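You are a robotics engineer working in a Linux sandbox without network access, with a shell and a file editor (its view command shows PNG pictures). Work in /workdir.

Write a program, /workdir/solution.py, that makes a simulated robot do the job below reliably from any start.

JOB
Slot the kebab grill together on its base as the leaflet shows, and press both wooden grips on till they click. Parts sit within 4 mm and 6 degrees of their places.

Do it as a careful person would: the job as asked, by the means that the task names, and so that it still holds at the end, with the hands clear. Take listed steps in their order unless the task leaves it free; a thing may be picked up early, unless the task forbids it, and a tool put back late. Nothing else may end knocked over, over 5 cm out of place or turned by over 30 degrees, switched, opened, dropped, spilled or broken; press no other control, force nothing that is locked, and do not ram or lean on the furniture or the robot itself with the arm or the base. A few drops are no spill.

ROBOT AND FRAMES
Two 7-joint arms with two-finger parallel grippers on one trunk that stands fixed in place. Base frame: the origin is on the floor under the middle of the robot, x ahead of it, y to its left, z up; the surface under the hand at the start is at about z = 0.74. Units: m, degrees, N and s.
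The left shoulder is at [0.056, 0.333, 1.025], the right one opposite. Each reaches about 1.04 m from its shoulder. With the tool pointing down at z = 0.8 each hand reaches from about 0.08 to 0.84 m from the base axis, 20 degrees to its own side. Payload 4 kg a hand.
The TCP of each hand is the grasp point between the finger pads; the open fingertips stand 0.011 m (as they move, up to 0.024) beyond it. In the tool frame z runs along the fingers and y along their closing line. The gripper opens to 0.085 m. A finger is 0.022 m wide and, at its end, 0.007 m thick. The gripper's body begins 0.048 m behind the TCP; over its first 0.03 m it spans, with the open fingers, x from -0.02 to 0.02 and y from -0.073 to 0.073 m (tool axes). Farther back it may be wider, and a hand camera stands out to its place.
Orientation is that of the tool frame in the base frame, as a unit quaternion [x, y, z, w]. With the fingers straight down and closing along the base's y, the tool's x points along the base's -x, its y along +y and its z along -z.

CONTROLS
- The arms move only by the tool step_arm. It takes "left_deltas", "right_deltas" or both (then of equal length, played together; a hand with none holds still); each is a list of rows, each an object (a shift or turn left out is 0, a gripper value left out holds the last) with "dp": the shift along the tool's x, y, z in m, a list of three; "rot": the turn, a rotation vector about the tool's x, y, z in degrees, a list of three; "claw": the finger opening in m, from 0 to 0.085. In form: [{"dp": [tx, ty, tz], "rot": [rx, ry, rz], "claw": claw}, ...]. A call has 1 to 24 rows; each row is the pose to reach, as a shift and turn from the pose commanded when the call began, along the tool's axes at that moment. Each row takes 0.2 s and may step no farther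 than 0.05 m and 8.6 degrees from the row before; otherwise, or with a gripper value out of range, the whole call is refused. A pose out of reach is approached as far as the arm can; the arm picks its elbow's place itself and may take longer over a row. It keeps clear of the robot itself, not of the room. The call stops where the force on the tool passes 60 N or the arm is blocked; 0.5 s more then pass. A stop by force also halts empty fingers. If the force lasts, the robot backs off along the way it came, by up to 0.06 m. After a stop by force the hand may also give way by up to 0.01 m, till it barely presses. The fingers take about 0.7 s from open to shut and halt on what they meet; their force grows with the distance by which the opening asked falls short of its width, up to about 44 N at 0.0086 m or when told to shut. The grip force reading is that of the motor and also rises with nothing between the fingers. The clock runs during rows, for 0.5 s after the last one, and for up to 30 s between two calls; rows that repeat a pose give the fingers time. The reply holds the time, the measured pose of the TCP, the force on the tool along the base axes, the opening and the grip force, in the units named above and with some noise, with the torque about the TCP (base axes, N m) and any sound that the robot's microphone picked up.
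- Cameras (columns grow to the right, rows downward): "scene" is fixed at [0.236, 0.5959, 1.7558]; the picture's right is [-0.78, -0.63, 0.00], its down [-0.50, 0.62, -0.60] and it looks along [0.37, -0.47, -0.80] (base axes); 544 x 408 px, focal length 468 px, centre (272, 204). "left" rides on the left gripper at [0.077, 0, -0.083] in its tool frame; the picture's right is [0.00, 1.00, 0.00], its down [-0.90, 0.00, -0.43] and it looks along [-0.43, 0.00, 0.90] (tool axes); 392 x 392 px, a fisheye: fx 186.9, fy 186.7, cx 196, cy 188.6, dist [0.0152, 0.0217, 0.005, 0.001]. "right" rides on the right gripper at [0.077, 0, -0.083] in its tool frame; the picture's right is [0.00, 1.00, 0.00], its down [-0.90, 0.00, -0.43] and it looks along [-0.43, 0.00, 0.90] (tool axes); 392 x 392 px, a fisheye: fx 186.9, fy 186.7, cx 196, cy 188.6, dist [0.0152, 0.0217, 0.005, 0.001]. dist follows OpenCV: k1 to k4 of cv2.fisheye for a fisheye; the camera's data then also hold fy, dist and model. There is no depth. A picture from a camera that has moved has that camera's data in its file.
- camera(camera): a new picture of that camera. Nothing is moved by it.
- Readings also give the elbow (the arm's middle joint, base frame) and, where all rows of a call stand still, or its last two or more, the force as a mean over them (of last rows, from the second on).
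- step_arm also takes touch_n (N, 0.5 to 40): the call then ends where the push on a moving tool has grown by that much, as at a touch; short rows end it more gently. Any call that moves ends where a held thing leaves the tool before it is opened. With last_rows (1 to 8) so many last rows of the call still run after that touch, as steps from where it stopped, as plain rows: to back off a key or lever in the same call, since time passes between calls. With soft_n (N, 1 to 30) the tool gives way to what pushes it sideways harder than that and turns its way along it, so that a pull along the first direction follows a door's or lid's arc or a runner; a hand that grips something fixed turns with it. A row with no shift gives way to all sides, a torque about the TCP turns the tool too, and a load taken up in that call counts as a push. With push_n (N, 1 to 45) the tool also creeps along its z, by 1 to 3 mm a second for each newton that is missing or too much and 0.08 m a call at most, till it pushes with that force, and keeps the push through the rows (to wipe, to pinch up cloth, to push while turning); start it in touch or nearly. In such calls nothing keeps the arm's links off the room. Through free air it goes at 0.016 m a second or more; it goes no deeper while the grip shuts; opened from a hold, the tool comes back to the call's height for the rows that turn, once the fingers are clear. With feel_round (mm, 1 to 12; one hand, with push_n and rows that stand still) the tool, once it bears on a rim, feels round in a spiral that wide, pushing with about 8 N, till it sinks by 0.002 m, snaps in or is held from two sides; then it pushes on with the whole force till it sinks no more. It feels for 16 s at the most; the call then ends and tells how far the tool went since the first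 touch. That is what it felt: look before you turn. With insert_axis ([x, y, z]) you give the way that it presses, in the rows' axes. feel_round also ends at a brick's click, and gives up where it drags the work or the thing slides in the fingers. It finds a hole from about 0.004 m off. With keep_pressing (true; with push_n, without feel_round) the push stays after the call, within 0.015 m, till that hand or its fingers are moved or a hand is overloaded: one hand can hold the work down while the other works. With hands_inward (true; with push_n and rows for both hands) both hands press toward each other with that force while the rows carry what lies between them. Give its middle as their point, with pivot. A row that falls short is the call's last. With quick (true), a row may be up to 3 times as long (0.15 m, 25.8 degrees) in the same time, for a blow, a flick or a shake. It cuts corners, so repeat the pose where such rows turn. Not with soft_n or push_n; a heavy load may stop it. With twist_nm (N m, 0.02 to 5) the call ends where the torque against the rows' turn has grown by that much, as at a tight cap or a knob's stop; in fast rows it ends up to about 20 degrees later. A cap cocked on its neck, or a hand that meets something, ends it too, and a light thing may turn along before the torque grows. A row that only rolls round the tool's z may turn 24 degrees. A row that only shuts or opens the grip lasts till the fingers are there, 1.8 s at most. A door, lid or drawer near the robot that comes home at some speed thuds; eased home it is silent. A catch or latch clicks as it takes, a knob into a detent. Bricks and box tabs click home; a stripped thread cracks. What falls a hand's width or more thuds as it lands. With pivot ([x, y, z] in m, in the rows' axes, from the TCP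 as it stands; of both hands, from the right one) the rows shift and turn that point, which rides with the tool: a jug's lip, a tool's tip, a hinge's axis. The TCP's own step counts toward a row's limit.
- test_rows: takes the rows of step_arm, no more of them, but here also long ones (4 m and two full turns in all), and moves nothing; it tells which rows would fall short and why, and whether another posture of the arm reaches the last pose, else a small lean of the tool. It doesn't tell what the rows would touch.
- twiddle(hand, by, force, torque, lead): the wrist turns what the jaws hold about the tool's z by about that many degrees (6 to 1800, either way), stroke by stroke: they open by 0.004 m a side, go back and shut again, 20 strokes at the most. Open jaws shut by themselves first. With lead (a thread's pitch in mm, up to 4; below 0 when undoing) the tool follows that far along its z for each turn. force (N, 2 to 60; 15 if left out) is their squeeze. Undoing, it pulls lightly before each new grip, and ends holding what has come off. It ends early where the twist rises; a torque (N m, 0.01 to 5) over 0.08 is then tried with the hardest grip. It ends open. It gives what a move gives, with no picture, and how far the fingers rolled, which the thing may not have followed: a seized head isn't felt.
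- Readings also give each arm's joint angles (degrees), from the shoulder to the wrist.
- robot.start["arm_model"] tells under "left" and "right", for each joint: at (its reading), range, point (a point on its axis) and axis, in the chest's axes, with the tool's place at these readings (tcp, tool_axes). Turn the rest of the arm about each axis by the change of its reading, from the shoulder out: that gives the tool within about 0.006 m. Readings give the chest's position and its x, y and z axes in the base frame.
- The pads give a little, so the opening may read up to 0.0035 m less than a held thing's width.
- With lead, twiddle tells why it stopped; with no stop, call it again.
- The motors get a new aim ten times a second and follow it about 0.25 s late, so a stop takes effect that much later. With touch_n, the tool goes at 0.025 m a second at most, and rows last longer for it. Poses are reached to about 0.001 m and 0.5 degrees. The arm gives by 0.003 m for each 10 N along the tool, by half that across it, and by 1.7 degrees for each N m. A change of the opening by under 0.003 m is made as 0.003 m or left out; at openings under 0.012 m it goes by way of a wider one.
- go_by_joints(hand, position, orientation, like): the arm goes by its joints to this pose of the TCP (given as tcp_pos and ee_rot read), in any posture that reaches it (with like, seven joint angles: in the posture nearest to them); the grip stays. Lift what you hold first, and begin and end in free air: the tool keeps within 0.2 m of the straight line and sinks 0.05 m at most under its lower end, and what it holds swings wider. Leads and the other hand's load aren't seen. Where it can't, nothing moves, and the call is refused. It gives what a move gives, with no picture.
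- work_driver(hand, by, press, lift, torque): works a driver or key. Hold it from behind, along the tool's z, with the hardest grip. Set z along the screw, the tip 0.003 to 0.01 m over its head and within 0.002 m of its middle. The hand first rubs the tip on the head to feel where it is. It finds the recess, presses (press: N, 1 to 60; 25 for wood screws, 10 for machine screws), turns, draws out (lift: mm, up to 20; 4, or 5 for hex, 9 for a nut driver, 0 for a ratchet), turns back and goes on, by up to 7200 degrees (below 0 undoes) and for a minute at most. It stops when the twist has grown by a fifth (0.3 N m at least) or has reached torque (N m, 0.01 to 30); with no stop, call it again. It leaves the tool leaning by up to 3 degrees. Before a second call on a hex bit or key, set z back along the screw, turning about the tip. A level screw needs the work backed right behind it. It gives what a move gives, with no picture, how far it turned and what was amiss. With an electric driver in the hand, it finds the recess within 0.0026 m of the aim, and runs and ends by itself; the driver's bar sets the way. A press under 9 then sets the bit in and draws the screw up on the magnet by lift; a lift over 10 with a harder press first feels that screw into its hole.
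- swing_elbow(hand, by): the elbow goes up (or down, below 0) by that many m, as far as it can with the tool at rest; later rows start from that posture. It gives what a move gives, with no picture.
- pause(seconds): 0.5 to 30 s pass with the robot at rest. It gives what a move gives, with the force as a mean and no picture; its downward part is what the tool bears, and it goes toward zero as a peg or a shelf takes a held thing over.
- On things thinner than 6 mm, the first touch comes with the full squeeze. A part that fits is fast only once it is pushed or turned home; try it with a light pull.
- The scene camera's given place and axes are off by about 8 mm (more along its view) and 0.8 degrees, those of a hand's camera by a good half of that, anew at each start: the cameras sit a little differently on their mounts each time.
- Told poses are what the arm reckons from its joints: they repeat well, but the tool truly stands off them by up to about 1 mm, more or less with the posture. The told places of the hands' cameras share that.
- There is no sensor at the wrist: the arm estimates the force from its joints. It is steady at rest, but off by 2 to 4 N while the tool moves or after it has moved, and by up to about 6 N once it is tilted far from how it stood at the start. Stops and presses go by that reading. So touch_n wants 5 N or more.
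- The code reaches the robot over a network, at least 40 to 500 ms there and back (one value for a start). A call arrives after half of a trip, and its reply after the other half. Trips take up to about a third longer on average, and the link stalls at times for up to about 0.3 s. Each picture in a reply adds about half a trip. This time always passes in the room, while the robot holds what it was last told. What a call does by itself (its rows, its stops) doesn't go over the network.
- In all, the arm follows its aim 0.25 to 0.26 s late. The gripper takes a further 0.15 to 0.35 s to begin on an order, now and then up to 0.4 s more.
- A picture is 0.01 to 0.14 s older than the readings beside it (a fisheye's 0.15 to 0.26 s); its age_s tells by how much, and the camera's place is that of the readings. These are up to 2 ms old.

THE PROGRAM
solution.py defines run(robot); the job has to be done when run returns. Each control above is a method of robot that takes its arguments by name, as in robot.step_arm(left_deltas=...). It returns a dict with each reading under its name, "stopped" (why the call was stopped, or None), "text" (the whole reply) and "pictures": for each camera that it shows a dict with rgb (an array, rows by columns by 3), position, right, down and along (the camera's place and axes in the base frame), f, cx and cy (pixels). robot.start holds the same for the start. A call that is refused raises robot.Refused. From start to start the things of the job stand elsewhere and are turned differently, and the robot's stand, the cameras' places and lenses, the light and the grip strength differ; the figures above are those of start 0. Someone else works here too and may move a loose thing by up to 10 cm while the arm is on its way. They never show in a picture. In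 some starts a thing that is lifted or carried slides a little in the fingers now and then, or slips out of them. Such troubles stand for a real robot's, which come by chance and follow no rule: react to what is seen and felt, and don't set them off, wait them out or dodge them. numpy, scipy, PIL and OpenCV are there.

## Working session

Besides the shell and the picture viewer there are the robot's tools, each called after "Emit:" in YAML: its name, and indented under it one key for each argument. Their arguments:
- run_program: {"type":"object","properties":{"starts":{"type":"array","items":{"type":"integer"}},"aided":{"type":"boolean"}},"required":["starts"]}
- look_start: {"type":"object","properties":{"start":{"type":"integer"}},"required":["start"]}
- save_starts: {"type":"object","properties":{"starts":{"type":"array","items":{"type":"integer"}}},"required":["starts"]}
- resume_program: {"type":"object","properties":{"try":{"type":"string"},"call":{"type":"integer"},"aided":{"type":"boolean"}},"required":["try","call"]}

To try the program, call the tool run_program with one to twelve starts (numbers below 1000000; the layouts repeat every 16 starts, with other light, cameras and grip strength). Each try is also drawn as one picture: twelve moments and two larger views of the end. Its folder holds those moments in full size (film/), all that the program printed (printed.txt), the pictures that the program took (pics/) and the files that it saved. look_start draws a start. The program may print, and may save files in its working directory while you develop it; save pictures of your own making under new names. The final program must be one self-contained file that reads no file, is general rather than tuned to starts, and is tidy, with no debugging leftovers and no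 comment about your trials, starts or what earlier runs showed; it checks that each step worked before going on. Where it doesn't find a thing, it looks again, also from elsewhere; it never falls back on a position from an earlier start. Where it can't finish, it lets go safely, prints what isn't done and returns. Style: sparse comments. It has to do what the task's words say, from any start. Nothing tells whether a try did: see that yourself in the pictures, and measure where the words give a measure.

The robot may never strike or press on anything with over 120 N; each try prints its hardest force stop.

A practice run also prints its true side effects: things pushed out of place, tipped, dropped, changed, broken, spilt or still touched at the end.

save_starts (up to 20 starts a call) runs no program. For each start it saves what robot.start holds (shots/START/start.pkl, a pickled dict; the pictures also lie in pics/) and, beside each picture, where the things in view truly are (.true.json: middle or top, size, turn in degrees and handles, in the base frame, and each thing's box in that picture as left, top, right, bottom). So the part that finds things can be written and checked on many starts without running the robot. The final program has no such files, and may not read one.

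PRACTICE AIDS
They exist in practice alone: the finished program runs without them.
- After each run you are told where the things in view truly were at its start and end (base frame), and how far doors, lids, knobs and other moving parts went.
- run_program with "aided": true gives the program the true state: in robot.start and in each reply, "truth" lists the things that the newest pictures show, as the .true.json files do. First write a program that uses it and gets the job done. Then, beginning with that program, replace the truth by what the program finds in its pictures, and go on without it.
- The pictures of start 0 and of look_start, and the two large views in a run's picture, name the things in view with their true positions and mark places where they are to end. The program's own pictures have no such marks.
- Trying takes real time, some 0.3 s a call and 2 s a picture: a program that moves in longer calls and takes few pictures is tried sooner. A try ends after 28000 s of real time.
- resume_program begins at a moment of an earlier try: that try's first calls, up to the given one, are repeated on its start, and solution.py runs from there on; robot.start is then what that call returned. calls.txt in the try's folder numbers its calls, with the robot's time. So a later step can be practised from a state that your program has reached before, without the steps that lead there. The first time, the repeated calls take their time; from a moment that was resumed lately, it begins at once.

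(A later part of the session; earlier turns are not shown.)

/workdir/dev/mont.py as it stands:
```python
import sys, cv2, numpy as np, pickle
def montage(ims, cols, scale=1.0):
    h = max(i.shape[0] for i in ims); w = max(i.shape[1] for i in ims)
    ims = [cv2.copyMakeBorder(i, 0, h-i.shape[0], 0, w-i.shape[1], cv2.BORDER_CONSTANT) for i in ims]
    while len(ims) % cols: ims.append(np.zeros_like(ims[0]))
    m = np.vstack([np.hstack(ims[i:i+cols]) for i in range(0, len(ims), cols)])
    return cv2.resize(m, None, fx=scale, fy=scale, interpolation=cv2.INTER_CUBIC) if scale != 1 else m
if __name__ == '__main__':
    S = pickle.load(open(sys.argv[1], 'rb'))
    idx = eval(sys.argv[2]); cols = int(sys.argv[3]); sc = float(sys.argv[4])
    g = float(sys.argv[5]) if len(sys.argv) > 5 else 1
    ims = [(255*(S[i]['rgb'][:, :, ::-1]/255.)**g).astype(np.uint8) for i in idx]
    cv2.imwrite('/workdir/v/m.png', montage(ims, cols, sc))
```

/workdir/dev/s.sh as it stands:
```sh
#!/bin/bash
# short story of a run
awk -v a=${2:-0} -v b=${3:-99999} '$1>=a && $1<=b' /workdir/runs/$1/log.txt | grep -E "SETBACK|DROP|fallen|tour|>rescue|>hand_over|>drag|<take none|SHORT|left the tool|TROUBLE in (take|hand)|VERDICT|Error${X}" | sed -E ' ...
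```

Emit:
run_program:
  starts: [0,1,2,3,4,5,6,7,8,10,11,13]
  aided: true

```text
start 0: the program ran to its end; ended at 1677 s after 715 calls; force stops 0; side effects: none; picture: runs/034_start0/film.png
truly, at the start (base frame, m): grill base middle [0.721, 0.007, 0.758], turned 177.0 degrees; grill end plate middle [0.682, 0.34, 0.827], turned 0.0 degrees; grill end plate middle [0.746, 0.34, 0.827], turned 0.0 degrees; grill side plate middle [0.554, 0.34, 0.792], turned -90.0 degrees; grill side plate middle [0.618, 0.34, 0.792], turned -90.0 degrees; charcoal plate middle [0.571, -0.324, 0.761], turned 73.0 degrees; wire grid middle [0.78, -0.256, 0.759], turned 90.0 degrees; wooden grip middle [0.494, 0.004, 0.751], turned 159.0 degrees; wooden grip middle [0.505, -0.113, 0.751], turned 96.0 degrees
truly, at the end (base frame, m): grill base middle [0.614, 0.026, 0.758], turned 176.0 degrees; grill end plate middle [0.726, 0.019, 0.827], turned 176.0 degrees; grill end plate middle [0.498, 0.034, 0.827], turned 176.0 degrees; grill side plate middle [0.591, 0.325, 0.783], turned -90.0 degrees; grill side plate middle [0.619, 0.34, 0.792], turned -90.0 degrees; charcoal plate middle [0.571, -0.324, 0.761], turned 73.0 degrees; wire grid middle [0.78, -0.256, 0.759], turned 90.0 degrees; wooden grip middle [0.675, 0.173, 0.751], turned 90.0 degrees; wooden grip middle [0.626, -0.15, 0.751], turned 90.0 degrees
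Setback: dropped on purpose
Setback: dropped on purpose
Setback: the side plate is out of reach
Setback: the side plate is out of reach
Setback: the side plate is out of reach
Setback: the side plate is out of reach
SystemError: giveup

start 1: the program ran to its end; ended at 981 s after 543 calls; force stops 0; side effects: none; picture: runs/034_start1/film.png
truly, at the start (base frame, m): grill base middle [0.555, 0.038, 0.758], turned -90.0 degrees; grill end plate middle [0.532, 0.39, 0.827], turned 0.0 degrees; grill end plate middle [0.596, 0.39, 0.827], turned 0.0 degrees; grill side plate middle [0.404, 0.39, 0.792], turned -90.0 degrees; grill side plate middle [0.468, 0.39, 0.792], turned -90.0 degrees; charcoal plate middle [0.397, -0.285, 0.761], turned -105.0 degrees; wire grid middle [0.606, -0.283, 0.759], turned -100.0 degrees; wooden grip middle [0.403, 0.025, 0.751], turned -98.0 degrees; wooden grip middle [0.329, -0.006, 0.751], turned -4.0 degrees
truly, at the end (base frame, m): grill base middle [0.556, 0.038, 0.758], turned -90.0 degrees; grill end plate middle [0.556, 0.153, 0.827], turned -90.0 degrees; grill end plate middle [0.555, -0.077, 0.827], turned -90.0 degrees; grill side plate middle [0.619, 0.039, 0.832], turned -90.0 degrees; grill side plate middle [0.492, 0.038, 0.832], turned -90.0 degrees; charcoal plate middle [0.397, -0.285, 0.761], turned -105.0 degrees; wire grid middle [0.606, -0.283, 0.759], turned -100.0 degrees; wooden grip middle [0.403, 0.025, 0.751], turned -98.0 degrees; wooden grip middle [0.329, -0.006, 0.751], turned -4.0 degrees
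Setback: dropped on purpose
Setback: dropped on purpose
SystemError: enough

start 2: the program ran to its end; ended at 1012 s after 546 calls; force stops 0; side effects: none; picture: runs/034_start2/film.png
truly, at the start (base frame, m): grill base middle [0.663, -0.05, 0.758], turned -96.0 degrees; grill end plate middle [0.682, 0.29, 0.827], turned 0.0 degrees; grill end plate middle [0.746, 0.29, 0.827], turned 0.0 degrees; grill side plate middle [0.554, 0.29, 0.792], turned -90.0 degrees; grill side plate middle [0.618, 0.29, 0.792], turned -90.0 degrees; charcoal plate middle [0.528, -0.351, 0.761], turned -98.0 degrees; wire grid middle [0.735, -0.42, 0.759], turned -74.0 degrees; wooden grip middle [0.822, -0.063, 0.751], turned 139.0 degrees; wooden grip middle [0.516, -0.154, 0.751], turned -3.0 degrees
truly, at the end (base frame, m): grill base middle [0.663, -0.05, 0.758], turned -96.0 degrees; grill end plate middle [0.664, 0.41, 0.797], turned 5.0 degrees; grill end plate middle [0.819, 0.44, 0.748], turned 162.0 degrees; grill side plate middle [0.554, 0.29, 0.792], turned -90.0 degrees; grill side plate middle [0.617, 0.29, 0.792], turned -90.0 degrees; charcoal plate middle [0.528, -0.351, 0.761], turned -98.0 degrees; wire grid middle [0.735, -0.42, 0.759], turned -74.0 degrees; wooden grip middle [0.674, -0.251, 0.751], turned 90.0 degrees; wooden grip middle [0.524, -0.051, 0.751], turned -30.0 degrees
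Setback: the part slipped out of the fingers
Setback: the part slipped out of the fingers
Setback: dropped on purpose
Setback: the left arm met something on its way
Setback: the left arm met something on its way
SystemError: giveup

start 3: the program ran to its end; ended at 1245 s after 598 calls; force stops 0; side effects: none; picture: runs/034_start3/film.png
truly, at the start (base frame, m): grill base middle [0.719, -0.021, 0.758], turned -90.0 degrees; grill end plate middle [0.682, 0.29, 0.827], turned 0.0 degrees; grill end plate middle [0.746, 0.29, 0.827], turned 0.0 degrees; grill side plate middle [0.554, 0.29, 0.792], turned -90.0 degrees; grill side plate middle [0.618, 0.29, 0.792], turned -90.0 degrees; charcoal plate middle [0.53, -0.312, 0.761], turned -83.0 degrees; wire grid middle [0.747, -0.417, 0.759], turned 116.0 degrees; wooden grip middle [0.484, 0.25, 0.751], turned -13.0 degrees; wooden grip middle [0.563, -0.066, 0.751], turned 47.0 degrees
truly, at the end (base frame, m): grill base middle [0.656, -0.024, 0.758], turned -91.0 degrees; grill end plate middle [0.656, 0.089, 0.827], turned -91.0 degrees; grill end plate middle [0.666, 0.208, 0.802], turned 3.0 degrees; grill side plate middle [0.554, 0.29, 0.792], turned -90.0 degrees; grill side plate middle [0.617, 0.29, 0.792], turned -90.0 degrees; charcoal plate middle [0.53, -0.312, 0.761], turned -83.0 degrees; wire grid middle [0.747, -0.417, 0.759], turned 116.0 degrees; wooden grip middle [0.484, 0.25, 0.751], turned -13.0 degrees; wooden grip middle [0.674, -0.25, 0.751], turned -90.0 degrees
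Setback: dropped on purpose
Setback: the end plate is not to be seen
Setback: the end plate is not where it was
Setback: the end plate is not where it was
Setback: the end plate is not to be seen
Setback: the end plate is out of reach
Setback: the end plate is not to be seen
SystemError: giveup

start 4: the program ran to its end; ended at 1301 s after 588 calls; force stops 0; side effects: none; picture: runs/034_start4/film.png
truly, at the start (base frame, m): grill base middle [0.525, 0.031, 0.758], turned 177.0 degrees; grill end plate middle [0.532, 0.29, 0.827], turned 0.0 degrees; grill end plate middle [0.596, 0.29, 0.827], turned 0.0 degrees; grill side plate middle [0.404, 0.29, 0.792], turned -90.0 degrees; grill side plate middle [0.468, 0.29, 0.792], turned -90.0 degrees; charcoal plate middle [0.438, -0.432, 0.761], turned -87.0 degrees; wire grid middle [0.659, -0.252, 0.759], turned -101.0 degrees; wooden grip middle [0.344, 0.198, 0.751], turned 62.0 degrees; wooden grip middle [0.501, -0.248, 0.751], turned 35.0 degrees
truly, at the end (base frame, m): grill base middle [0.525, 0.031, 0.758], turned 177.0 degrees; grill end plate middle [0.41, 0.036, 0.827], turned 177.0 degrees; grill end plate middle [0.64, 0.025, 0.827], turned 177.0 degrees; grill side plate middle [0.527, 0.094, 0.832], turned 177.0 degrees; grill side plate middle [0.522, -0.033, 0.832], turned 177.0 degrees; charcoal plate middle [0.438, -0.432, 0.761], turned -87.0 degrees; wire grid middle [0.659, -0.252, 0.759], turned -101.0 degrees; wooden grip middle [0.344, 0.198, 0.751], turned 62.0 degrees; wooden grip middle [0.501, -0.248, 0.751], turned 35.0 degrees
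Setback: dropped on purpose
Setback: the end plate is not to be seen
Setback: dropped on purpose
SystemError: enough

start 5: the program ran to its end; ended at 936 s after 546 calls; force stops 0; side effects: none; picture: runs/034_start5/film.png
truly, at the start (base frame, m): grill base middle [0.58, 0.068, 0.758], turned 85.0 degrees; grill end plate middle [0.582, 0.39, 0.827], turned 0.0 degrees; grill end plate middle [0.646, 0.39, 0.827], turned 0.0 degrees; grill side plate middle [0.454, 0.39, 0.792], turned -90.0 degrees; grill side plate middle [0.518, 0.39, 0.792], turned -90.0 degrees; charcoal plate middle [0.434, -0.257, 0.761], turned -97.0 degrees; wire grid middle [0.673, -0.372, 0.759], turned 5.0 degrees; wooden grip middle [0.377, 0.199, 0.751], turned -132.0 degrees; wooden grip middle [0.43, 0.107, 0.751], turned -167.0 degrees
truly, at the end (base frame, m): grill base middle [0.58, 0.068, 0.758], turned 85.0 degrees; grill end plate middle [0.59, 0.183, 0.827], turned -95.0 degrees; grill end plate middle [0.569, -0.046, 0.827], turned -95.0 degrees; grill side plate middle [0.516, 0.074, 0.832], turned -95.0 degrees; grill side plate middle [0.643, 0.063, 0.832], turned -95.0 degrees; charcoal plate middle [0.434, -0.257, 0.761], turned -97.0 degrees; wire grid middle [0.673, -0.372, 0.759], turned 5.0 degrees; wooden grip middle [0.377, 0.199, 0.751], turned -132.0 degrees; wooden grip middle [0.43, 0.107, 0.751], turned -167.0 degrees
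Setback: dropped on purpose
Setback: dropped on purpose
SystemError: enough

start 6: the program ran to its end; ended at 1237 s after 705 calls; force stops 0; side effects: none; picture: runs/034_start6/film.png
truly, at the start (base frame, m): grill base middle [0.68, 0.12, 0.758], turned -90.0 degrees; grill end plate middle [0.682, 0.44, 0.827], turned 0.0 degrees; grill end plate middle [0.746, 0.44, 0.827], turned 0.0 degrees; grill side plate middle [0.554, 0.44, 0.792], turned -90.0 degrees; grill side plate middle [0.618, 0.44, 0.792], turned -90.0 degrees; charcoal plate middle [0.559, -0.173, 0.761], turned -79.0 degrees; wire grid middle [0.797, -0.159, 0.759], turned 91.0 degrees; wooden grip middle [0.487, 0.285, 0.751], turned -138.0 degrees; wooden grip middle [0.52, 0.187, 0.751], turned 143.0 degrees
truly, at the end (base frame, m): grill base middle [0.627, 0.115, 0.758], turned -90.0 degrees; grill end plate middle [0.626, 0.23, 0.827], turned -90.0 degrees; grill end plate middle [0.626, 0.0, 0.827], turned 90.0 degrees; grill side plate middle [0.691, 0.115, 0.832], turned 90.0 degrees; grill side plate middle [0.562, 0.115, 0.832], turned -90.0 degrees; charcoal plate middle [0.559, -0.173, 0.761], turned -79.0 degrees; wire grid middle [0.797, -0.159, 0.759], turned 91.0 degrees; wooden grip middle [0.475, 0.3, 0.751], turned 90.0 degrees; wooden grip middle [0.65, -0.099, 0.751], turned -180.0 degrees
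Setback: dropped on purpose
Setback: dropped on purpose
SystemError: enough

start 7: the program ran to its end; ended at 1135 s after 663 calls; force stops 0; side effects: mangal side1 was dropped, not set down; mangal end0 was dropped, not set down; picture: runs/034_start7/film.png
truly, at the start (base frame, m): grill base middle [0.597, -0.117, 0.758], turned 77.0 degrees; grill end plate middle [0.532, 0.24, 0.827], turned 0.0 degrees; grill end plate middle [0.596, 0.24, 0.827], turned 0.0 degrees; grill side plate middle [0.404, 0.24, 0.792], turned -90.0 degrees; grill side plate middle [0.468, 0.24, 0.792], turned -90.0 degrees; charcoal plate middle [0.39, -0.418, 0.761], turned -90.0 degrees; wire grid middle [0.602, -0.475, 0.759], turned -165.0 degrees; wooden grip middle [0.4, -0.097, 0.751], turned -50.0 degrees; wooden grip middle [0.401, -0.215, 0.751], turned -70.0 degrees
truly, at the end (base frame, m): grill base middle [0.597, -0.117, 0.758], turned 77.0 degrees; grill end plate middle [0.571, -0.229, 0.827], turned 77.0 degrees; grill end plate middle [0.623, -0.005, 0.827], turned -103.0 degrees; grill side plate middle [0.659, -0.132, 0.832], turned -103.0 degrees; grill side plate middle [0.535, -0.103, 0.832], turned 77.0 degrees; charcoal plate middle [0.39, -0.418, 0.761], turned -90.0 degrees; wire grid middle [0.602, -0.475, 0.759], turned -165.0 degrees; wooden grip middle [0.342, -0.101, 0.751], turned -1.0 degrees; wooden grip middle [0.397, -0.217, 0.751], turned -69.0 degrees
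Setback: dropped on purpose
Setback: the left arm was held up: stopped in row 6 (left hand): the arm was blocked; the commanded pose is now the measured one
Setback: dropped on purpose
SystemError: enough

start 8: the program ran to its end; ended at 1320 s after 756 calls; force stops 0; side effects: none; picture: runs/034_start8/film.png
truly, at the start (base frame, m): grill base middle [0.567, 0.119, 0.758], turned 172.0 degrees; grill end plate middle [0.582, 0.39, 0.827], turned 0.0 degrees; grill end plate middle [0.646, 0.39, 0.827], turned 0.0 degrees; grill side plate middle [0.454, 0.39, 0.792], turned -90.0 degrees; grill side plate middle [0.518, 0.39, 0.792], turned -90.0 degrees; charcoal plate middle [0.427, -0.238, 0.761], turned -81.0 degrees; wire grid middle [0.669, -0.271, 0.759], turned -77.0 degrees; wooden grip middle [0.629, -0.082, 0.751], turned 145.0 degrees; wooden grip middle [0.484, -0.061, 0.751], turned -124.0 degrees
truly, at the end (base frame, m): grill base middle [0.567, 0.119, 0.758], turned 172.0 degrees; grill end plate middle [0.681, 0.103, 0.827], turned 173.0 degrees; grill end plate middle [0.453, 0.135, 0.827], turned 173.0 degrees; grill side plate middle [0.558, 0.055, 0.832], turned -8.0 degrees; grill side plate middle [0.575, 0.183, 0.832], turned 172.0 degrees; charcoal plate middle [0.427, -0.238, 0.761], turned -81.0 degrees; wire grid middle [0.669, -0.271, 0.759], turned -77.0 degrees; wooden grip middle [0.629, -0.082, 0.751], turned 145.0 degrees; wooden grip middle [0.466, -0.101, 0.751], turned -121.0 degrees
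Setback: dropped on purpose
Setback: the end plate does not sit right
Setback: the part slipped out of the fingers
Setback: dropped on purpose
Setback: the part slipped out of the fingers
SystemError: enough

start 10: the program ran to its end; ended at 1095 s after 556 calls; force stops 0; side effects: none; picture: runs/034_start10/film.png
truly, at the start (base frame, m): grill base middle [0.529, 0.021, 0.758], turned 89.0 degrees; grill end plate middle [0.582, 0.34, 0.827], turned 0.0 degrees; grill end plate middle [0.646, 0.34, 0.827], turned 0.0 degrees; grill side plate middle [0.454, 0.34, 0.792], turned -90.0 degrees; grill side plate middle [0.518, 0.34, 0.792], turned -90.0 degrees; charcoal plate middle [0.447, -0.333, 0.761], turned -87.0 degrees; wire grid middle [0.626, -0.338, 0.759], turned 90.0 degrees; wooden grip middle [0.379, 0.073, 0.751], turned -45.0 degrees; wooden grip middle [0.705, 0.111, 0.751], turned -129.0 degrees
truly, at the end (base frame, m): grill base middle [0.529, 0.021, 0.758], turned 89.0 degrees; grill end plate middle [0.527, -0.094, 0.827], turned -91.0 degrees; grill end plate middle [0.639, 0.291, 0.779], turned 0.0 degrees; grill side plate middle [0.454, 0.34, 0.792], turned -90.0 degrees; grill side plate middle [0.518, 0.34, 0.792], turned -90.0 degrees; charcoal plate middle [0.447, -0.333, 0.761], turned -87.0 degrees; wire grid middle [0.626, -0.338, 0.759], turned 90.0 degrees; wooden grip middle [0.379, 0.073, 0.751], turned -45.0 degrees; wooden grip middle [0.705, 0.111, 0.751], turned -129.0 degrees
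Setback: dropped on purpose
Setback: the end plate is not where it was
Setback: the end plate is out of reach
Setback: the end plate is not to be seen
Setback: the end plate is not where it was
Setback: the end plate is out of reach
Setback: the end plate is out of reach
SystemError: giveup

start 11: the program ran to its end; ended at 1507 s after 766 calls; force stops 0; side effects: none; picture: runs/034_start11/film.png
truly, at the start (base frame, m): grill base middle [0.651, 0.017, 0.758], turned 93.0 degrees; grill end plate middle [0.632, 0.34, 0.827], turned 0.0 degrees; grill end plate middle [0.696, 0.34, 0.827], turned 0.0 degrees; grill side plate middle [0.504, 0.34, 0.792], turned -90.0 degrees; grill side plate middle [0.568, 0.34, 0.792], turned -90.0 degrees; charcoal plate middle [0.492, -0.299, 0.761], turned -88.0 degrees; wire grid middle [0.675, -0.308, 0.759], turned -93.0 degrees; wooden grip middle [0.468, 0.105, 0.751], turned -147.0 degrees; wooden grip middle [0.45, -0.039, 0.751], turned -54.0 degrees
truly, at the end (base frame, m): grill base middle [0.651, 0.017, 0.758], turned 93.0 degrees; grill end plate middle [0.644, 0.132, 0.827], turned -87.0 degrees; grill end plate middle [0.658, -0.098, 0.827], turned -87.0 degrees; grill side plate middle [0.587, 0.013, 0.832], turned 93.0 degrees; grill side plate middle [0.714, 0.02, 0.832], turned -86.0 degrees; charcoal plate middle [0.492, -0.299, 0.761], turned -88.0 degrees; wire grid middle [0.675, -0.308, 0.759], turned -93.0 degrees; wooden grip middle [0.468, 0.105, 0.751], turned -147.0 degrees; wooden grip middle [0.45, -0.039, 0.751], turned -54.0 degrees
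Setback: dropped on purpose
Setback: the end plate is not to be seen
Setback: the part slipped out of the fingers
Setback: the part slipped out of the fingers
Setback: the part slipped out of the fingers
SystemError: enough

start 13: the program ran to its end; ended at 1154 s after 694 calls; force stops 0; side effects: none; picture: runs/034_start13/film.png
truly, at the start (base frame, m): grill base middle [0.716, 0.04, 0.758], turned -3.0 degrees; grill end plate middle [0.682, 0.34, 0.827], turned 0.0 degrees; grill end plate middle [0.746, 0.34, 0.827], turned 0.0 degrees; grill side plate middle [0.554, 0.34, 0.792], turned -90.0 degrees; grill side plate middle [0.618, 0.34, 0.792], turned -90.0 degrees; charcoal plate middle [0.53, -0.298, 0.761], turned -82.0 degrees; wire grid middle [0.759, -0.303, 0.759], turned 96.0 degrees; wooden grip middle [0.508, 0.178, 0.751], turned -180.0 degrees; wooden grip middle [0.511, -0.101, 0.751], turned 35.0 degrees
truly, at the end (base frame, m): grill base middle [0.621, 0.043, 0.758], turned -3.0 degrees; grill end plate middle [0.735, 0.039, 0.827], turned -3.0 degrees; grill end plate middle [0.506, 0.049, 0.827], turned 177.0 degrees; grill side plate middle [0.617, -0.02, 0.832], turned -3.0 degrees; grill side plate middle [0.623, 0.108, 0.832], turned 177.0 degrees; charcoal plate middle [0.53, -0.298, 0.761], turned -82.0 degrees; wire grid middle [0.759, -0.303, 0.759], turned 96.0 degrees; wooden grip middle [0.626, -0.124, 0.751], turned 90.0 degrees; wooden grip middle [0.511, -0.101, 0.751], turned 35.0 degrees
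Setback: dropped on purpose
Setback: dropped on purpose
SystemError: enough
```

```bash
cd /workdir; for s in 0 2 3 7 8 10 11; do echo == $s; W=170 bash dev/s.sh 034_start$s | grep -v " tour "; done
```

```text
== 0
 191.2 <take none 0 gap 0.0461
 279.4 <take none 0 gap 0.0464
 341.2 >drag left base[0.721 0.007 0.758] y176 w3 lean0 c0.0 
 566.3 DROP end plate [0.7205 0.0881 1.0659]
 566.3 SETBACK Trouble('dropped on purpose')
 703.3 fallen end plate ('end [0.75 0.135 0.77 ] y-66', '0.88', True, 'err [-0.9 1. 0.6] t109/109')
 703.3 fallen wooden grip ('wood[0.632 0.248 0.761] y90', '0.65', True, 'err [-43.3 74.8 9.6] t90/27')
 703.3 >rescue left end [0.75 0.135 0.77 ] y-66 w3 lean30 c1.9
 768.2 >hand_over left end [0.751 0.137 0.771] y-66 w3 lean30 c1.9 right end [ 0.48 -0.1 1.005] y180 w3 lean40 c1.5
 947.7 DROP side plate [0.567 0.2926 0.9955]
 947.7 SETBACK Trouble('dropped on purpose')
1089.0 fallen side plate ('side[0.614 0.33 0.834] y90', '0.74', True, 'err [-4.9 -9.7 41.7] t2/16')
1089.0 fallen side plate ('side[0.591 0.328 0.784] y90', '0.82', True, 'err [0.1 2.7 0.9] t42/42')
1089.0 fallen wooden grip ('wood[0.675 0.175 0.751] y179', '0.95', False, 'err [ 0.2 2.2 -0. ] t90/90')
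1134.6 <take none 1 gap 0.0281
1158.8 <take none 1 gap 0.0281
1158.8 SETBACK Trouble('the side plate is out of reach')
1305.3 fallen side plate ('side[0.619 0.343 0.792] y90', '0.69', False, 'err [-0. 3.2 0.1] t2/1')
1305.3 fallen side plate ('side[0.59 0.327 0.784] y90', '0.81', True, 'err [-0.7 2.2 0.8] t42/41')
1305.3 fallen wooden grip ('wood[0.674 0.174 0.751] y-0', '0.96', False, 'err [-0.6 1. -0. ] t90/90')
1305.3 SETBACK Trouble('the side plate is out of reach')
1459.4 fallen side plate ('side[0.612 0.336 0.832] y90', '0.68', True, 'err [-7.2 -4.5 39.6] t2/155')
1459.4 fallen side plate ('side[0.591 0.327 0.783] y90', '0.80', True, 'err [-0.4 2.3 0.1] t42/41')
1459.4 fallen wooden grip ('wood[0.675 0.175 0.751] y180', '0.97', False, 'err [0.3 1.9 0. ] t90/90')
1459.4 >rescue left side[0.612 0.336 0.832] y90 w3 lean25 c0.6
1502.0 <take none 1 gap 0.0241
1502.0 SETBACK Trouble('the side plate is out of reach')
1643.5 fallen side plate ('side[0.618 0.342 0.792] y90', '0.62', False, 'err [-1.4 1.6 -0.2] t2/4')
1643.5 fallen side plate ('side[0.591 0.328 0.784] y-90', '0.82', True, 'err [-0.4 2.7 0.7] t42/42')
1643.5 fallen wooden grip ('wood[0.675 0.174 0.751] y-0', '0.96', False, 'err [-0.4 0.9 -0.1] t90/90')
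1643.5 SETBACK Trouble('the side plate is out of reach')
1643.5 if j.setbacks > 4: L('GIVEUP'); raise SystemError('giveup') < job.work(attempt) SystemError: giveup
1643.5 VERDICT BAD 8 worst 356.9 end [ 3 -1 0] t2 end [1 0 0] t2 side[ 44 -232 -49] t42 side[ 17 -249 -40] t2 char[ 18 352 -55] wire[-185 270 -129] wood[ 64 -151 -149] t9
== 2
 158.3 <take none 0 gap 0.0455
 286.2 * left [0.7447 0.2834 1.0657] F [ 2.5 -1.5 -1.3] gap 0.0 ['heard: thud', 'stopped in row 7 (left hand): the held thing left the tool; the commanded pose is now the
 286.2 SETBACK Trouble('the part slipped out of the fingers')
 386.6 fallen end plate ('end [0.816 0.368 0.763] y77', '0.90', True, 'err [1.6 0.2 0.6] t74/74')
 386.6 >drag left end [0.816 0.368 0.763] y77 w50 lean1 c5.6 
 441.2 * left [0.7526 0.4607 0.8069] F [ 1.5 0.9 -1.7] gap 0.0413 ['stopped in row 14 (left hand): the held thing left the tool; the commanded pose is now the measured on
 442.6 SETBACK Trouble('the part slipped out of the fingers')
 542.2 fallen end plate ('end [0.816 0.437 0.748] y76', '0.89', True, 'err [ 3.7 1.6 -3.8] t91/92')
 614.8 >drag left end [0.816 0.437 0.748] y76 w50 lean17 c1.5 
 645.4 <take none 1 gap 0.0707
 645.4 >drag left end [0.813 0.436 0.753] y75 w50 lean2 c2.3 
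 672.5 <take none 2 gap 0.0703
 711.9 DROP end plate [0.6766 0.2612 1.0643]
 711.9 SETBACK Trouble('dropped on purpose')
 818.4 fallen end plate ('end [0.82 0.44 0.748] y72', '0.89', True, 'err [1.5 0. 0.2] t95/95')
 818.4 fallen end plate ('end [0.666 0.41 0.797] y88', '0.88', True, 'err [ 1.6 0.1 -0.1] t51/51')
 818.4 >drag left end [0.666 0.41 0.797] y88 w3 lean68 c0.5 
 862.0 * SHORT left from [0.5897 0.4453 0.9843] to [0.6152 0.5347 0.97 ] [ 0.53 -0.77 -0.37] at [0.5954 0.4394 0.9899] [ 0.17 -0.64 -0.75] off 32.2 10 [-34. 42. -2. 70. -
 862.0 TROUBLE in take the left arm met something on its way
 862.0 SETBACK Trouble('the left arm met something on its way')
 863.2 * SHORT left from [0.5954 0.4394 0.9899] to [0.5954 0.4394 1.01 ] [ 0.17 -0.64 -0.75] at [0.5965 0.438 1.0022] [ 0.16 -0.64 -0.75] off 0.4 2 [-34. 42. -2. 68. -38.
 961.9 fallen end plate ('end [0.82 0.439 0.749] y-108', '0.88', True, 'err [ 1.1 -0.5 0.6] t95/96')
 961.9 fallen end plate ('end [0.666 0.41 0.797] y88', '0.70', True, 'err [ 1.8 -0.3 -0. ] t51/51')
 961.9 >drag left end [0.666 0.41 0.797] y88 w3 lean68 c0.5 
1005.5 * SHORT left from [0.5846 0.4527 0.9765] to [0.6153 0.535 0.97 ] [ 0.53 -0.77 -0.37] at [0.591 0.4465 0.9823] [ 0.16 -0.62 -0.77] off 33.8 10 [-33. 42. -2. 70. -36
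1005.5 TROUBLE in take the left arm met something on its way
1005.5 SETBACK Trouble('the left arm met something on its way')
1011.7 if j.setbacks > 4: L('GIVEUP'); raise SystemError('giveup') < job.work(attempt) SystemError: giveup
1011.7 VERDICT BAD 8 worst 410.0 end [-343 -47 -30] t51 end [-389 104 -79] t95 side[-327 -79 -40] side[-333 -16 -40] t2 char[ 313 -103 -55] wire[ 360 110 -129] wood[ 84 3
== 3
 190.4 >drag right base[ 0.719 -0.021 0.758] y90 w3 lean0 c0.0 
 276.1 DROP end plate [0.7163 0.1719 1.0654]
 276.1 SETBACK Trouble('dropped on purpose')
 389.6 fallen end plate None
 389.6 SETBACK Trouble('the end plate is not to be seen')
 522.1 fallen end plate ('end [ 0.573 -0.045 0.828] y90', '0.64', True, 'err [-127.5 -249.1 -0.3] t26/6')
 561.9 <take none 0 gap 0.028
 679.2 TROUBLE in take the end plate is not where it was
 679.2 SETBACK Trouble('the end plate is not where it was')
 790.4 fallen end plate ('end [ 0.575 -0.005 0.815] y87', '0.60', True, 'err [-80.8 -94.1 -12.1] t2/20')
 830.9 TROUBLE in take the end plate is not where it was
 830.9 SETBACK Trouble('the end plate is not where it was')
 943.4 fallen end plate None
 943.4 SETBACK Trouble('the end plate is not to be seen')
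1080.4 fallen end plate ('end [0.665 0.21 0.802] y81', '0.87', True, 'err [-0.6 1.7 0.5] t57/57')
1080.4 SETBACK Trouble('the end plate is out of reach')
1213.4 fallen end plate None
1213.4 SETBACK Trouble('the end plate is not to be seen')
1213.4 if j.setbacks > 4: L('GIVEUP'); raise SystemError('giveup') < job.work(attempt) SystemError: giveup
1213.4 VERDICT BAD 8 worst 423.5 end [ 2 -2 0] t2 end [-117 6 -25] t57 side[-312 -42 -40] side[-313 21 -40] t2 char[ 290 -121 -55] wire[ 391 98 -129] wood[-156 -177 -149]
== 7
 269.3 DROP end plate [ 0.555 -0.0956 1.0638]
 269.3 SETBACK Trouble('dropped on purpose')
 371.9 fallen end plate ('end [ 0.471 -0.127 0.765] y-18', '0.86', True, 'err [-1.4 1.1 1.4] t91/91')
 371.9 fallen wooden grip ('wood[ 0.364 -0.109 0.751] y62', '0.92', False, 'err [-0.5 1.1 0.1] t90/90')
 371.9 >rescue left end [ 0.471 -0.127 0.765] y-18 w3 lean15 c0.0
 426.2 >hand_over left end [ 0.472 -0.128 0.765] y-18 w3 lean15 c0.0 right end [ 0.48 -0.1 1.005] y0 w3 lean0 c0.0
 453.9 * SHORT left from [ 0.4396 -0.0731 0.9713] to [0.4399 0.0269 0.9713] [-0. -1. -0.] at [ 0.4304 -0.0375 0.9706] [-0.03 -1. 0.01] off 1.7 11 [-34. 90. -75. 117. -53.
 453.9 TROUBLE in hand_over the left arm was held up: stopped in row 6 (left hand): the arm was blocked; the commanded pose is now the measured one
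 453.9 SETBACK Trouble('the left arm was held up: stopped in row 6 (left hand): the arm was blocked; the commanded pose is now the measured one')
 454.9 * SHORT left from [ 0.4304 -0.0375 0.9706] to [ 0.4304 -0.0375 1.01 ] [-0.03 -1. 0.01] at [ 0.43 -0.038 0.9866] [-0.03 -1. 0.02] off 0.5 2 [-35. 88. -76. 117. -54.
 457.5 * SHORT left from [ 0.4264 -0.0345 0.9833] to [0.3 0.56 1.08] [ 0. 0. -1.] at [ 0.4195 -0.0336 0.9828] [-0.06 -1. -0.01] off 93.7 21 [-35. 85. -74. 118. -53. 20. 5
 572.7 fallen end plate ('end [ 0.447 -0.021 0.759] y9', '0.88', True, 'err [-0.9 2. 1.2] t94/93')
 572.7 fallen wooden grip ('wood[ 0.342 -0.099 0.751] y89', '0.92', False, 'err [0.1 2.3 0.1] t90/90')
 572.7 >rescue left end [ 0.447 -0.021 0.759] y9 w3 lean11 c0.1
 627.5 >hand_over left end [ 0.448 -0.022 0.759] y9 w3 lean10 c0.1 right end [ 0.48 -0.1 1.005] y150 w3 lean0 c0.0
 866.6 DROP side plate [0.5088 0.0247 0.9957]
 866.6 SETBACK Trouble('dropped on purpose')
 968.6 fallen side plate ('side[0.505 0.081 0.741] y-163', '0.97', True, 'err [ 0.1 2. -0.2] t90/88')
 968.6 fallen wooden grip ('wood[ 0.342 -0.099 0.751] y88', '0.92', False, 'err [-0.4 2. 0.1] t90/90')
 968.6 >rescue left side[0.505 0.081 0.741] y-163 w80 lean2 c2.2
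1021.0 >hand_over left side[0.507 0.08 0.742] y-163 w80 lean1 c2.2 right side[ 0.48 -0.1 1.042] y127 w3 lean34 c5.0
1128.0 SETBACK SystemError('enough')
1134.7 if len(j.fitted) >= _STOP: L('ENOUGH'); raise SystemError('enough') < self.step() < _w3(j, attempt) < job.work(attempt) SystemError: enough
1134.7 VERDICT BAD 8 worst 380.5 end [0 0 0] end [0 0 0] side[-1 1 0] side[ 0 -1 0] char[-340 134 -55] wire[-348 -85 -129] wood[ 73 252 -149] t90 wood[ -27 172 -149] t90
== 8
 266.6 DROP end plate [0.6536 0.1846 1.0643]
 266.6 SETBACK Trouble('dropped on purpose')
 365.3 fallen end plate ('end [0.686 0.253 0.762] y159', '0.92', True, 'err [0.4 0.5 1.2] t105/105')
 365.3 >rescue left end [0.686 0.253 0.762] y159 w3 lean15 c0.0
 415.3 >hand_over left end [0.686 0.253 0.762] y159 w3 lean14 c0.0 right end [ 0.48 -0.1 1.005] y0 w3 lean30 c1.5
 510.6 SETBACK Trouble('the end plate does not sit right')
 654.5 * left [0.4554 0.3879 0.9794] F [1.4 1. 0.5] gap 0.0 ['heard: thud', 'stopped in row 6 (left hand): the held thing left the tool; the commanded pose is now the mea
 654.5 SETBACK Trouble('the part slipped out of the fingers')
 749.7 fallen side plate ('side[0.453 0.389 0.792] y90', '0.81', False, 'err [-0.7 -0.7 0. ] t0/1')
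 887.6 DROP side plate [0.5383 0.1168 0.9995]
 887.6 SETBACK Trouble('dropped on purpose')
 989.1 fallen side plate ('side[0.554 0.029 0.772] y-128', '0.98', True, 'err [ 0.9 -0.7 0.3] t95/95')
 989.1 fallen wooden grip ('wood[ 0.467 -0.101 0.751] y149', '0.78', False, 'err [ 1.2 -0.3 0.1] t90/90')
 989.1 >rescue left side[0.554 0.029 0.772] y-128 w80 lean10 c6.6
1041.0 >hand_over left side[0.554 0.029 0.772] y-128 w80 lean10 c6.6 right side[ 0.48 -0.1 1.042] y127 w3 lean34 c5.0
1047.8 * left [0.5347 0.0015 1.0341] F [0. 0.5 1. ] gap 0.0665 ['heard: thud', 'stopped in row 13 (left hand): the held thing left the tool; the commanded pose is now the
1047.8 TROUBLE in hand_over the part slipped out of the fingers
1047.8 SETBACK Trouble('the part slipped out of the fingers')
1148.7 fallen side plate ('side[0.555 0.019 0.772] y-106', '0.96', True, 'err [ 1. -0.8 1.1] t90/91')
1148.7 fallen wooden grip ('wood[ 0.467 -0.101 0.751] y149', '0.95', False, 'err [1.1 0.1 0.1] t90/90')
1148.7 >rescue left side[0.555 0.019 0.772] y-106 w80 lean3 c0.2
1203.0 >hand_over left side[0.555 0.019 0.771] y-106 w80 lean3 c0.2 right side[ 0.48 -0.1 1.042] y127 w3 lean34 c5.0
1312.0 SETBACK SystemError('enough')
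1319.7 if len(j.fitted) >= _STOP: L('ENOUGH'); raise SystemError('enough') < self.step() < _w3(j, attempt) < job.work(attempt) SystemError: enough
1319.7 VERDICT BAD 8 worst 423.2 end [0 0 0] end [0 0 0] side[0 0 0] side[1 1 0] char[ 89 373 -55] wire[-155 372 -129] wood[ 26 190 -149] t90 wood[ -46 232 -149] t90
== 10
 174.6 DROP end plate [0.6221 0.2532 1.0648]
 174.6 SETBACK Trouble('dropped on purpose')
 278.8 fallen end plate ('end [0.656 0.281 0.801] y65', '0.90', True, 'err [0.9 1. 1.8] t47/47')
 278.8 >drag left end [0.656 0.281 0.801] y65 w50 lean43 c0.0 
 334.3 <take none 1 gap 0.0707
 334.3 >drag left end [0.655 0.281 0.8 ] y65 w50 lean43 c1.0 
 346.6 TROUBLE in take the end plate is not where it was
 346.6 SETBACK Trouble('the end plate is not where it was')
 447.0 fallen end plate ('end [0.639 0.292 0.781] y93', '0.85', True, 'err [0. 0.6 1.6] t62/63')
 558.7 SETBACK Trouble('the end plate is out of reach')
 664.9 fallen end plate None
 664.9 SETBACK Trouble('the end plate is not to be seen')
 792.5 fallen end plate ('end [0.458 0.066 0.829] y-103', '0.65', True, 'err [-69. 159.7 2.1] t0/136')
 792.5 >rescue right end [0.458 0.066 0.829] y-103 w3 lean76 c0.0
 832.5 TROUBLE in take the end plate is not where it was
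 832.5 SETBACK Trouble('the end plate is not where it was')
 935.8 fallen end plate ('end [0.639 0.292 0.78 ] y93', '0.83', True, 'err [0.4 0.8 1.2] t62/63')
 935.8 SETBACK Trouble('the end plate is out of reach')
1064.2 fallen end plate ('end [0.64 0.292 0.78 ] y93', '0.85', True, 'err [0.6 0.8 1.1] t62/63')
1064.2 SETBACK Trouble('the end plate is out of reach')
1064.2 if j.setbacks > 4: L('GIVEUP'); raise SystemError('giveup') < job.work(attempt) SystemError: giveup
1064.2 VERDICT BAD 8 worst 393.5 end [0 0 0] end [ 157 -105 -48] t62 side[318 16 -40] side[319 -48 -40] char[-355 76 -55] wire[-357 -103 -129] wood[ -66 151 -149] t90 woo
== 11
 296.3 DROP end plate [0.6401 0.2213 1.0637]
 296.3 SETBACK Trouble('dropped on purpose')
 411.6 fallen end plate None
 411.6 SETBACK Trouble('the end plate is not to be seen')
 549.6 fallen end plate ('end [0.597 0.039 0.773] y134', '0.91', True, 'err [-0.4 -0.4 1.4] t87/88')
 549.6 >rescue left end [0.597 0.039 0.773] y134 w3 lean9 c0.0
 606.7 >hand_over left end [0.597 0.038 0.773] y134 w3 lean9 c0.0 right end [ 0.48 -0.1 1.005] y150 w3 lean20 c1.0
 886.4 * left [0.5781 0.3144 0.9935] F [ 0. -1. -0.5] gap 0.0 ['heard: thud', 'stopped in row 9 (left hand): the held thing left the tool; the commanded pose is now the m
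 886.4 SETBACK Trouble('the part slipped out of the fingers')
1003.2 fallen side plate ('side[0.568 0.334 0.795] y90', '0.90', True, 'err [ 0.2 -0.4 3.3] t0/0')
1068.0 * left [0.5749 0.3162 0.9952] F [-1. -0.5 -0.7] gap 0.0 ['heard: thud', 'stopped in row 7 (left hand): the held thing left the tool; the commanded pose is now the 
1068.0 SETBACK Trouble('the part slipped out of the fingers')
1191.4 fallen side plate ('side[0.569 0.333 0.792] y90', '0.80', False, 'err [ 1. -0.2 -0.1] t0/0')
1251.0 * left [0.5677 0.337 0.9764] F [ 2.3 2.6 -1.6] gap 0.0 ['stopped in row 6 (left hand): the held thing left the tool; the commanded pose is now the measured one'] [
1251.0 SETBACK Trouble('the part slipped out of the fingers')
1375.8 fallen side plate ('side[0.569 0.336 0.792] y90', '0.80', False, 'err [ 0.9 -0.3 -0. ] t0/1')
1497.8 SETBACK SystemError('enough')
1505.1 if len(j.fitted) >= _STOP: L('ENOUGH'); raise SystemError('enough') < self.step() < _w3(j, attempt) < job.work(attempt) SystemError: enough
1505.1 VERDICT BAD 8 worst 358.0 end [0 1 0] end [ 0 -1 0] side[-1 -1 0] side[0 2 0] char[-307 175 -55] wire[-326 -7 -129] wood[ -18 178 -149] t90 wood[ 70 204 -149] t90
```

```bash
cd /workdir; for s in 0 2 3 10 7; do grep " tour " runs/034_start$s/log.txt | awk '{printf "%s ", $3}'; echo; done; cat dev/mm.py
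```

```text
0 29 49 60 68 77 
0 16 26 42 51 
0 15 23 41 50 58 66 
0 10 21 37 45 54 62 
0 18 30 58 
# montage over runs: mm.py "[('run',[idx]),...]" cols scale
import sys; sys.path.insert(0,'/workdir/dev')
from mont import *
ims=[]
for run,idx in eval(sys.argv[1]):
    S=pickle.load(open(f'/workdir/runs/{run}/shots.pkl','rb'))
    ims+=[(255*(S[i]['rgb'][:290,:,::-1]/255.)**0.65).astype(np.uint8) for i in idx]
cv2.imwrite('/workdir/v/m.png',montage(ims,int(sys.argv[2]),float(sys.argv[3])))
```

```bash
cd /workdir; python3 dev/mm.py "[('034_start0',[60,61,62,63]),('034_start2',[42,43,44,45]),('034_start3',[15,16,17,18]),('034_start10',[21,22,23,24])]" 4 1.1
```

```text
(no output)
```

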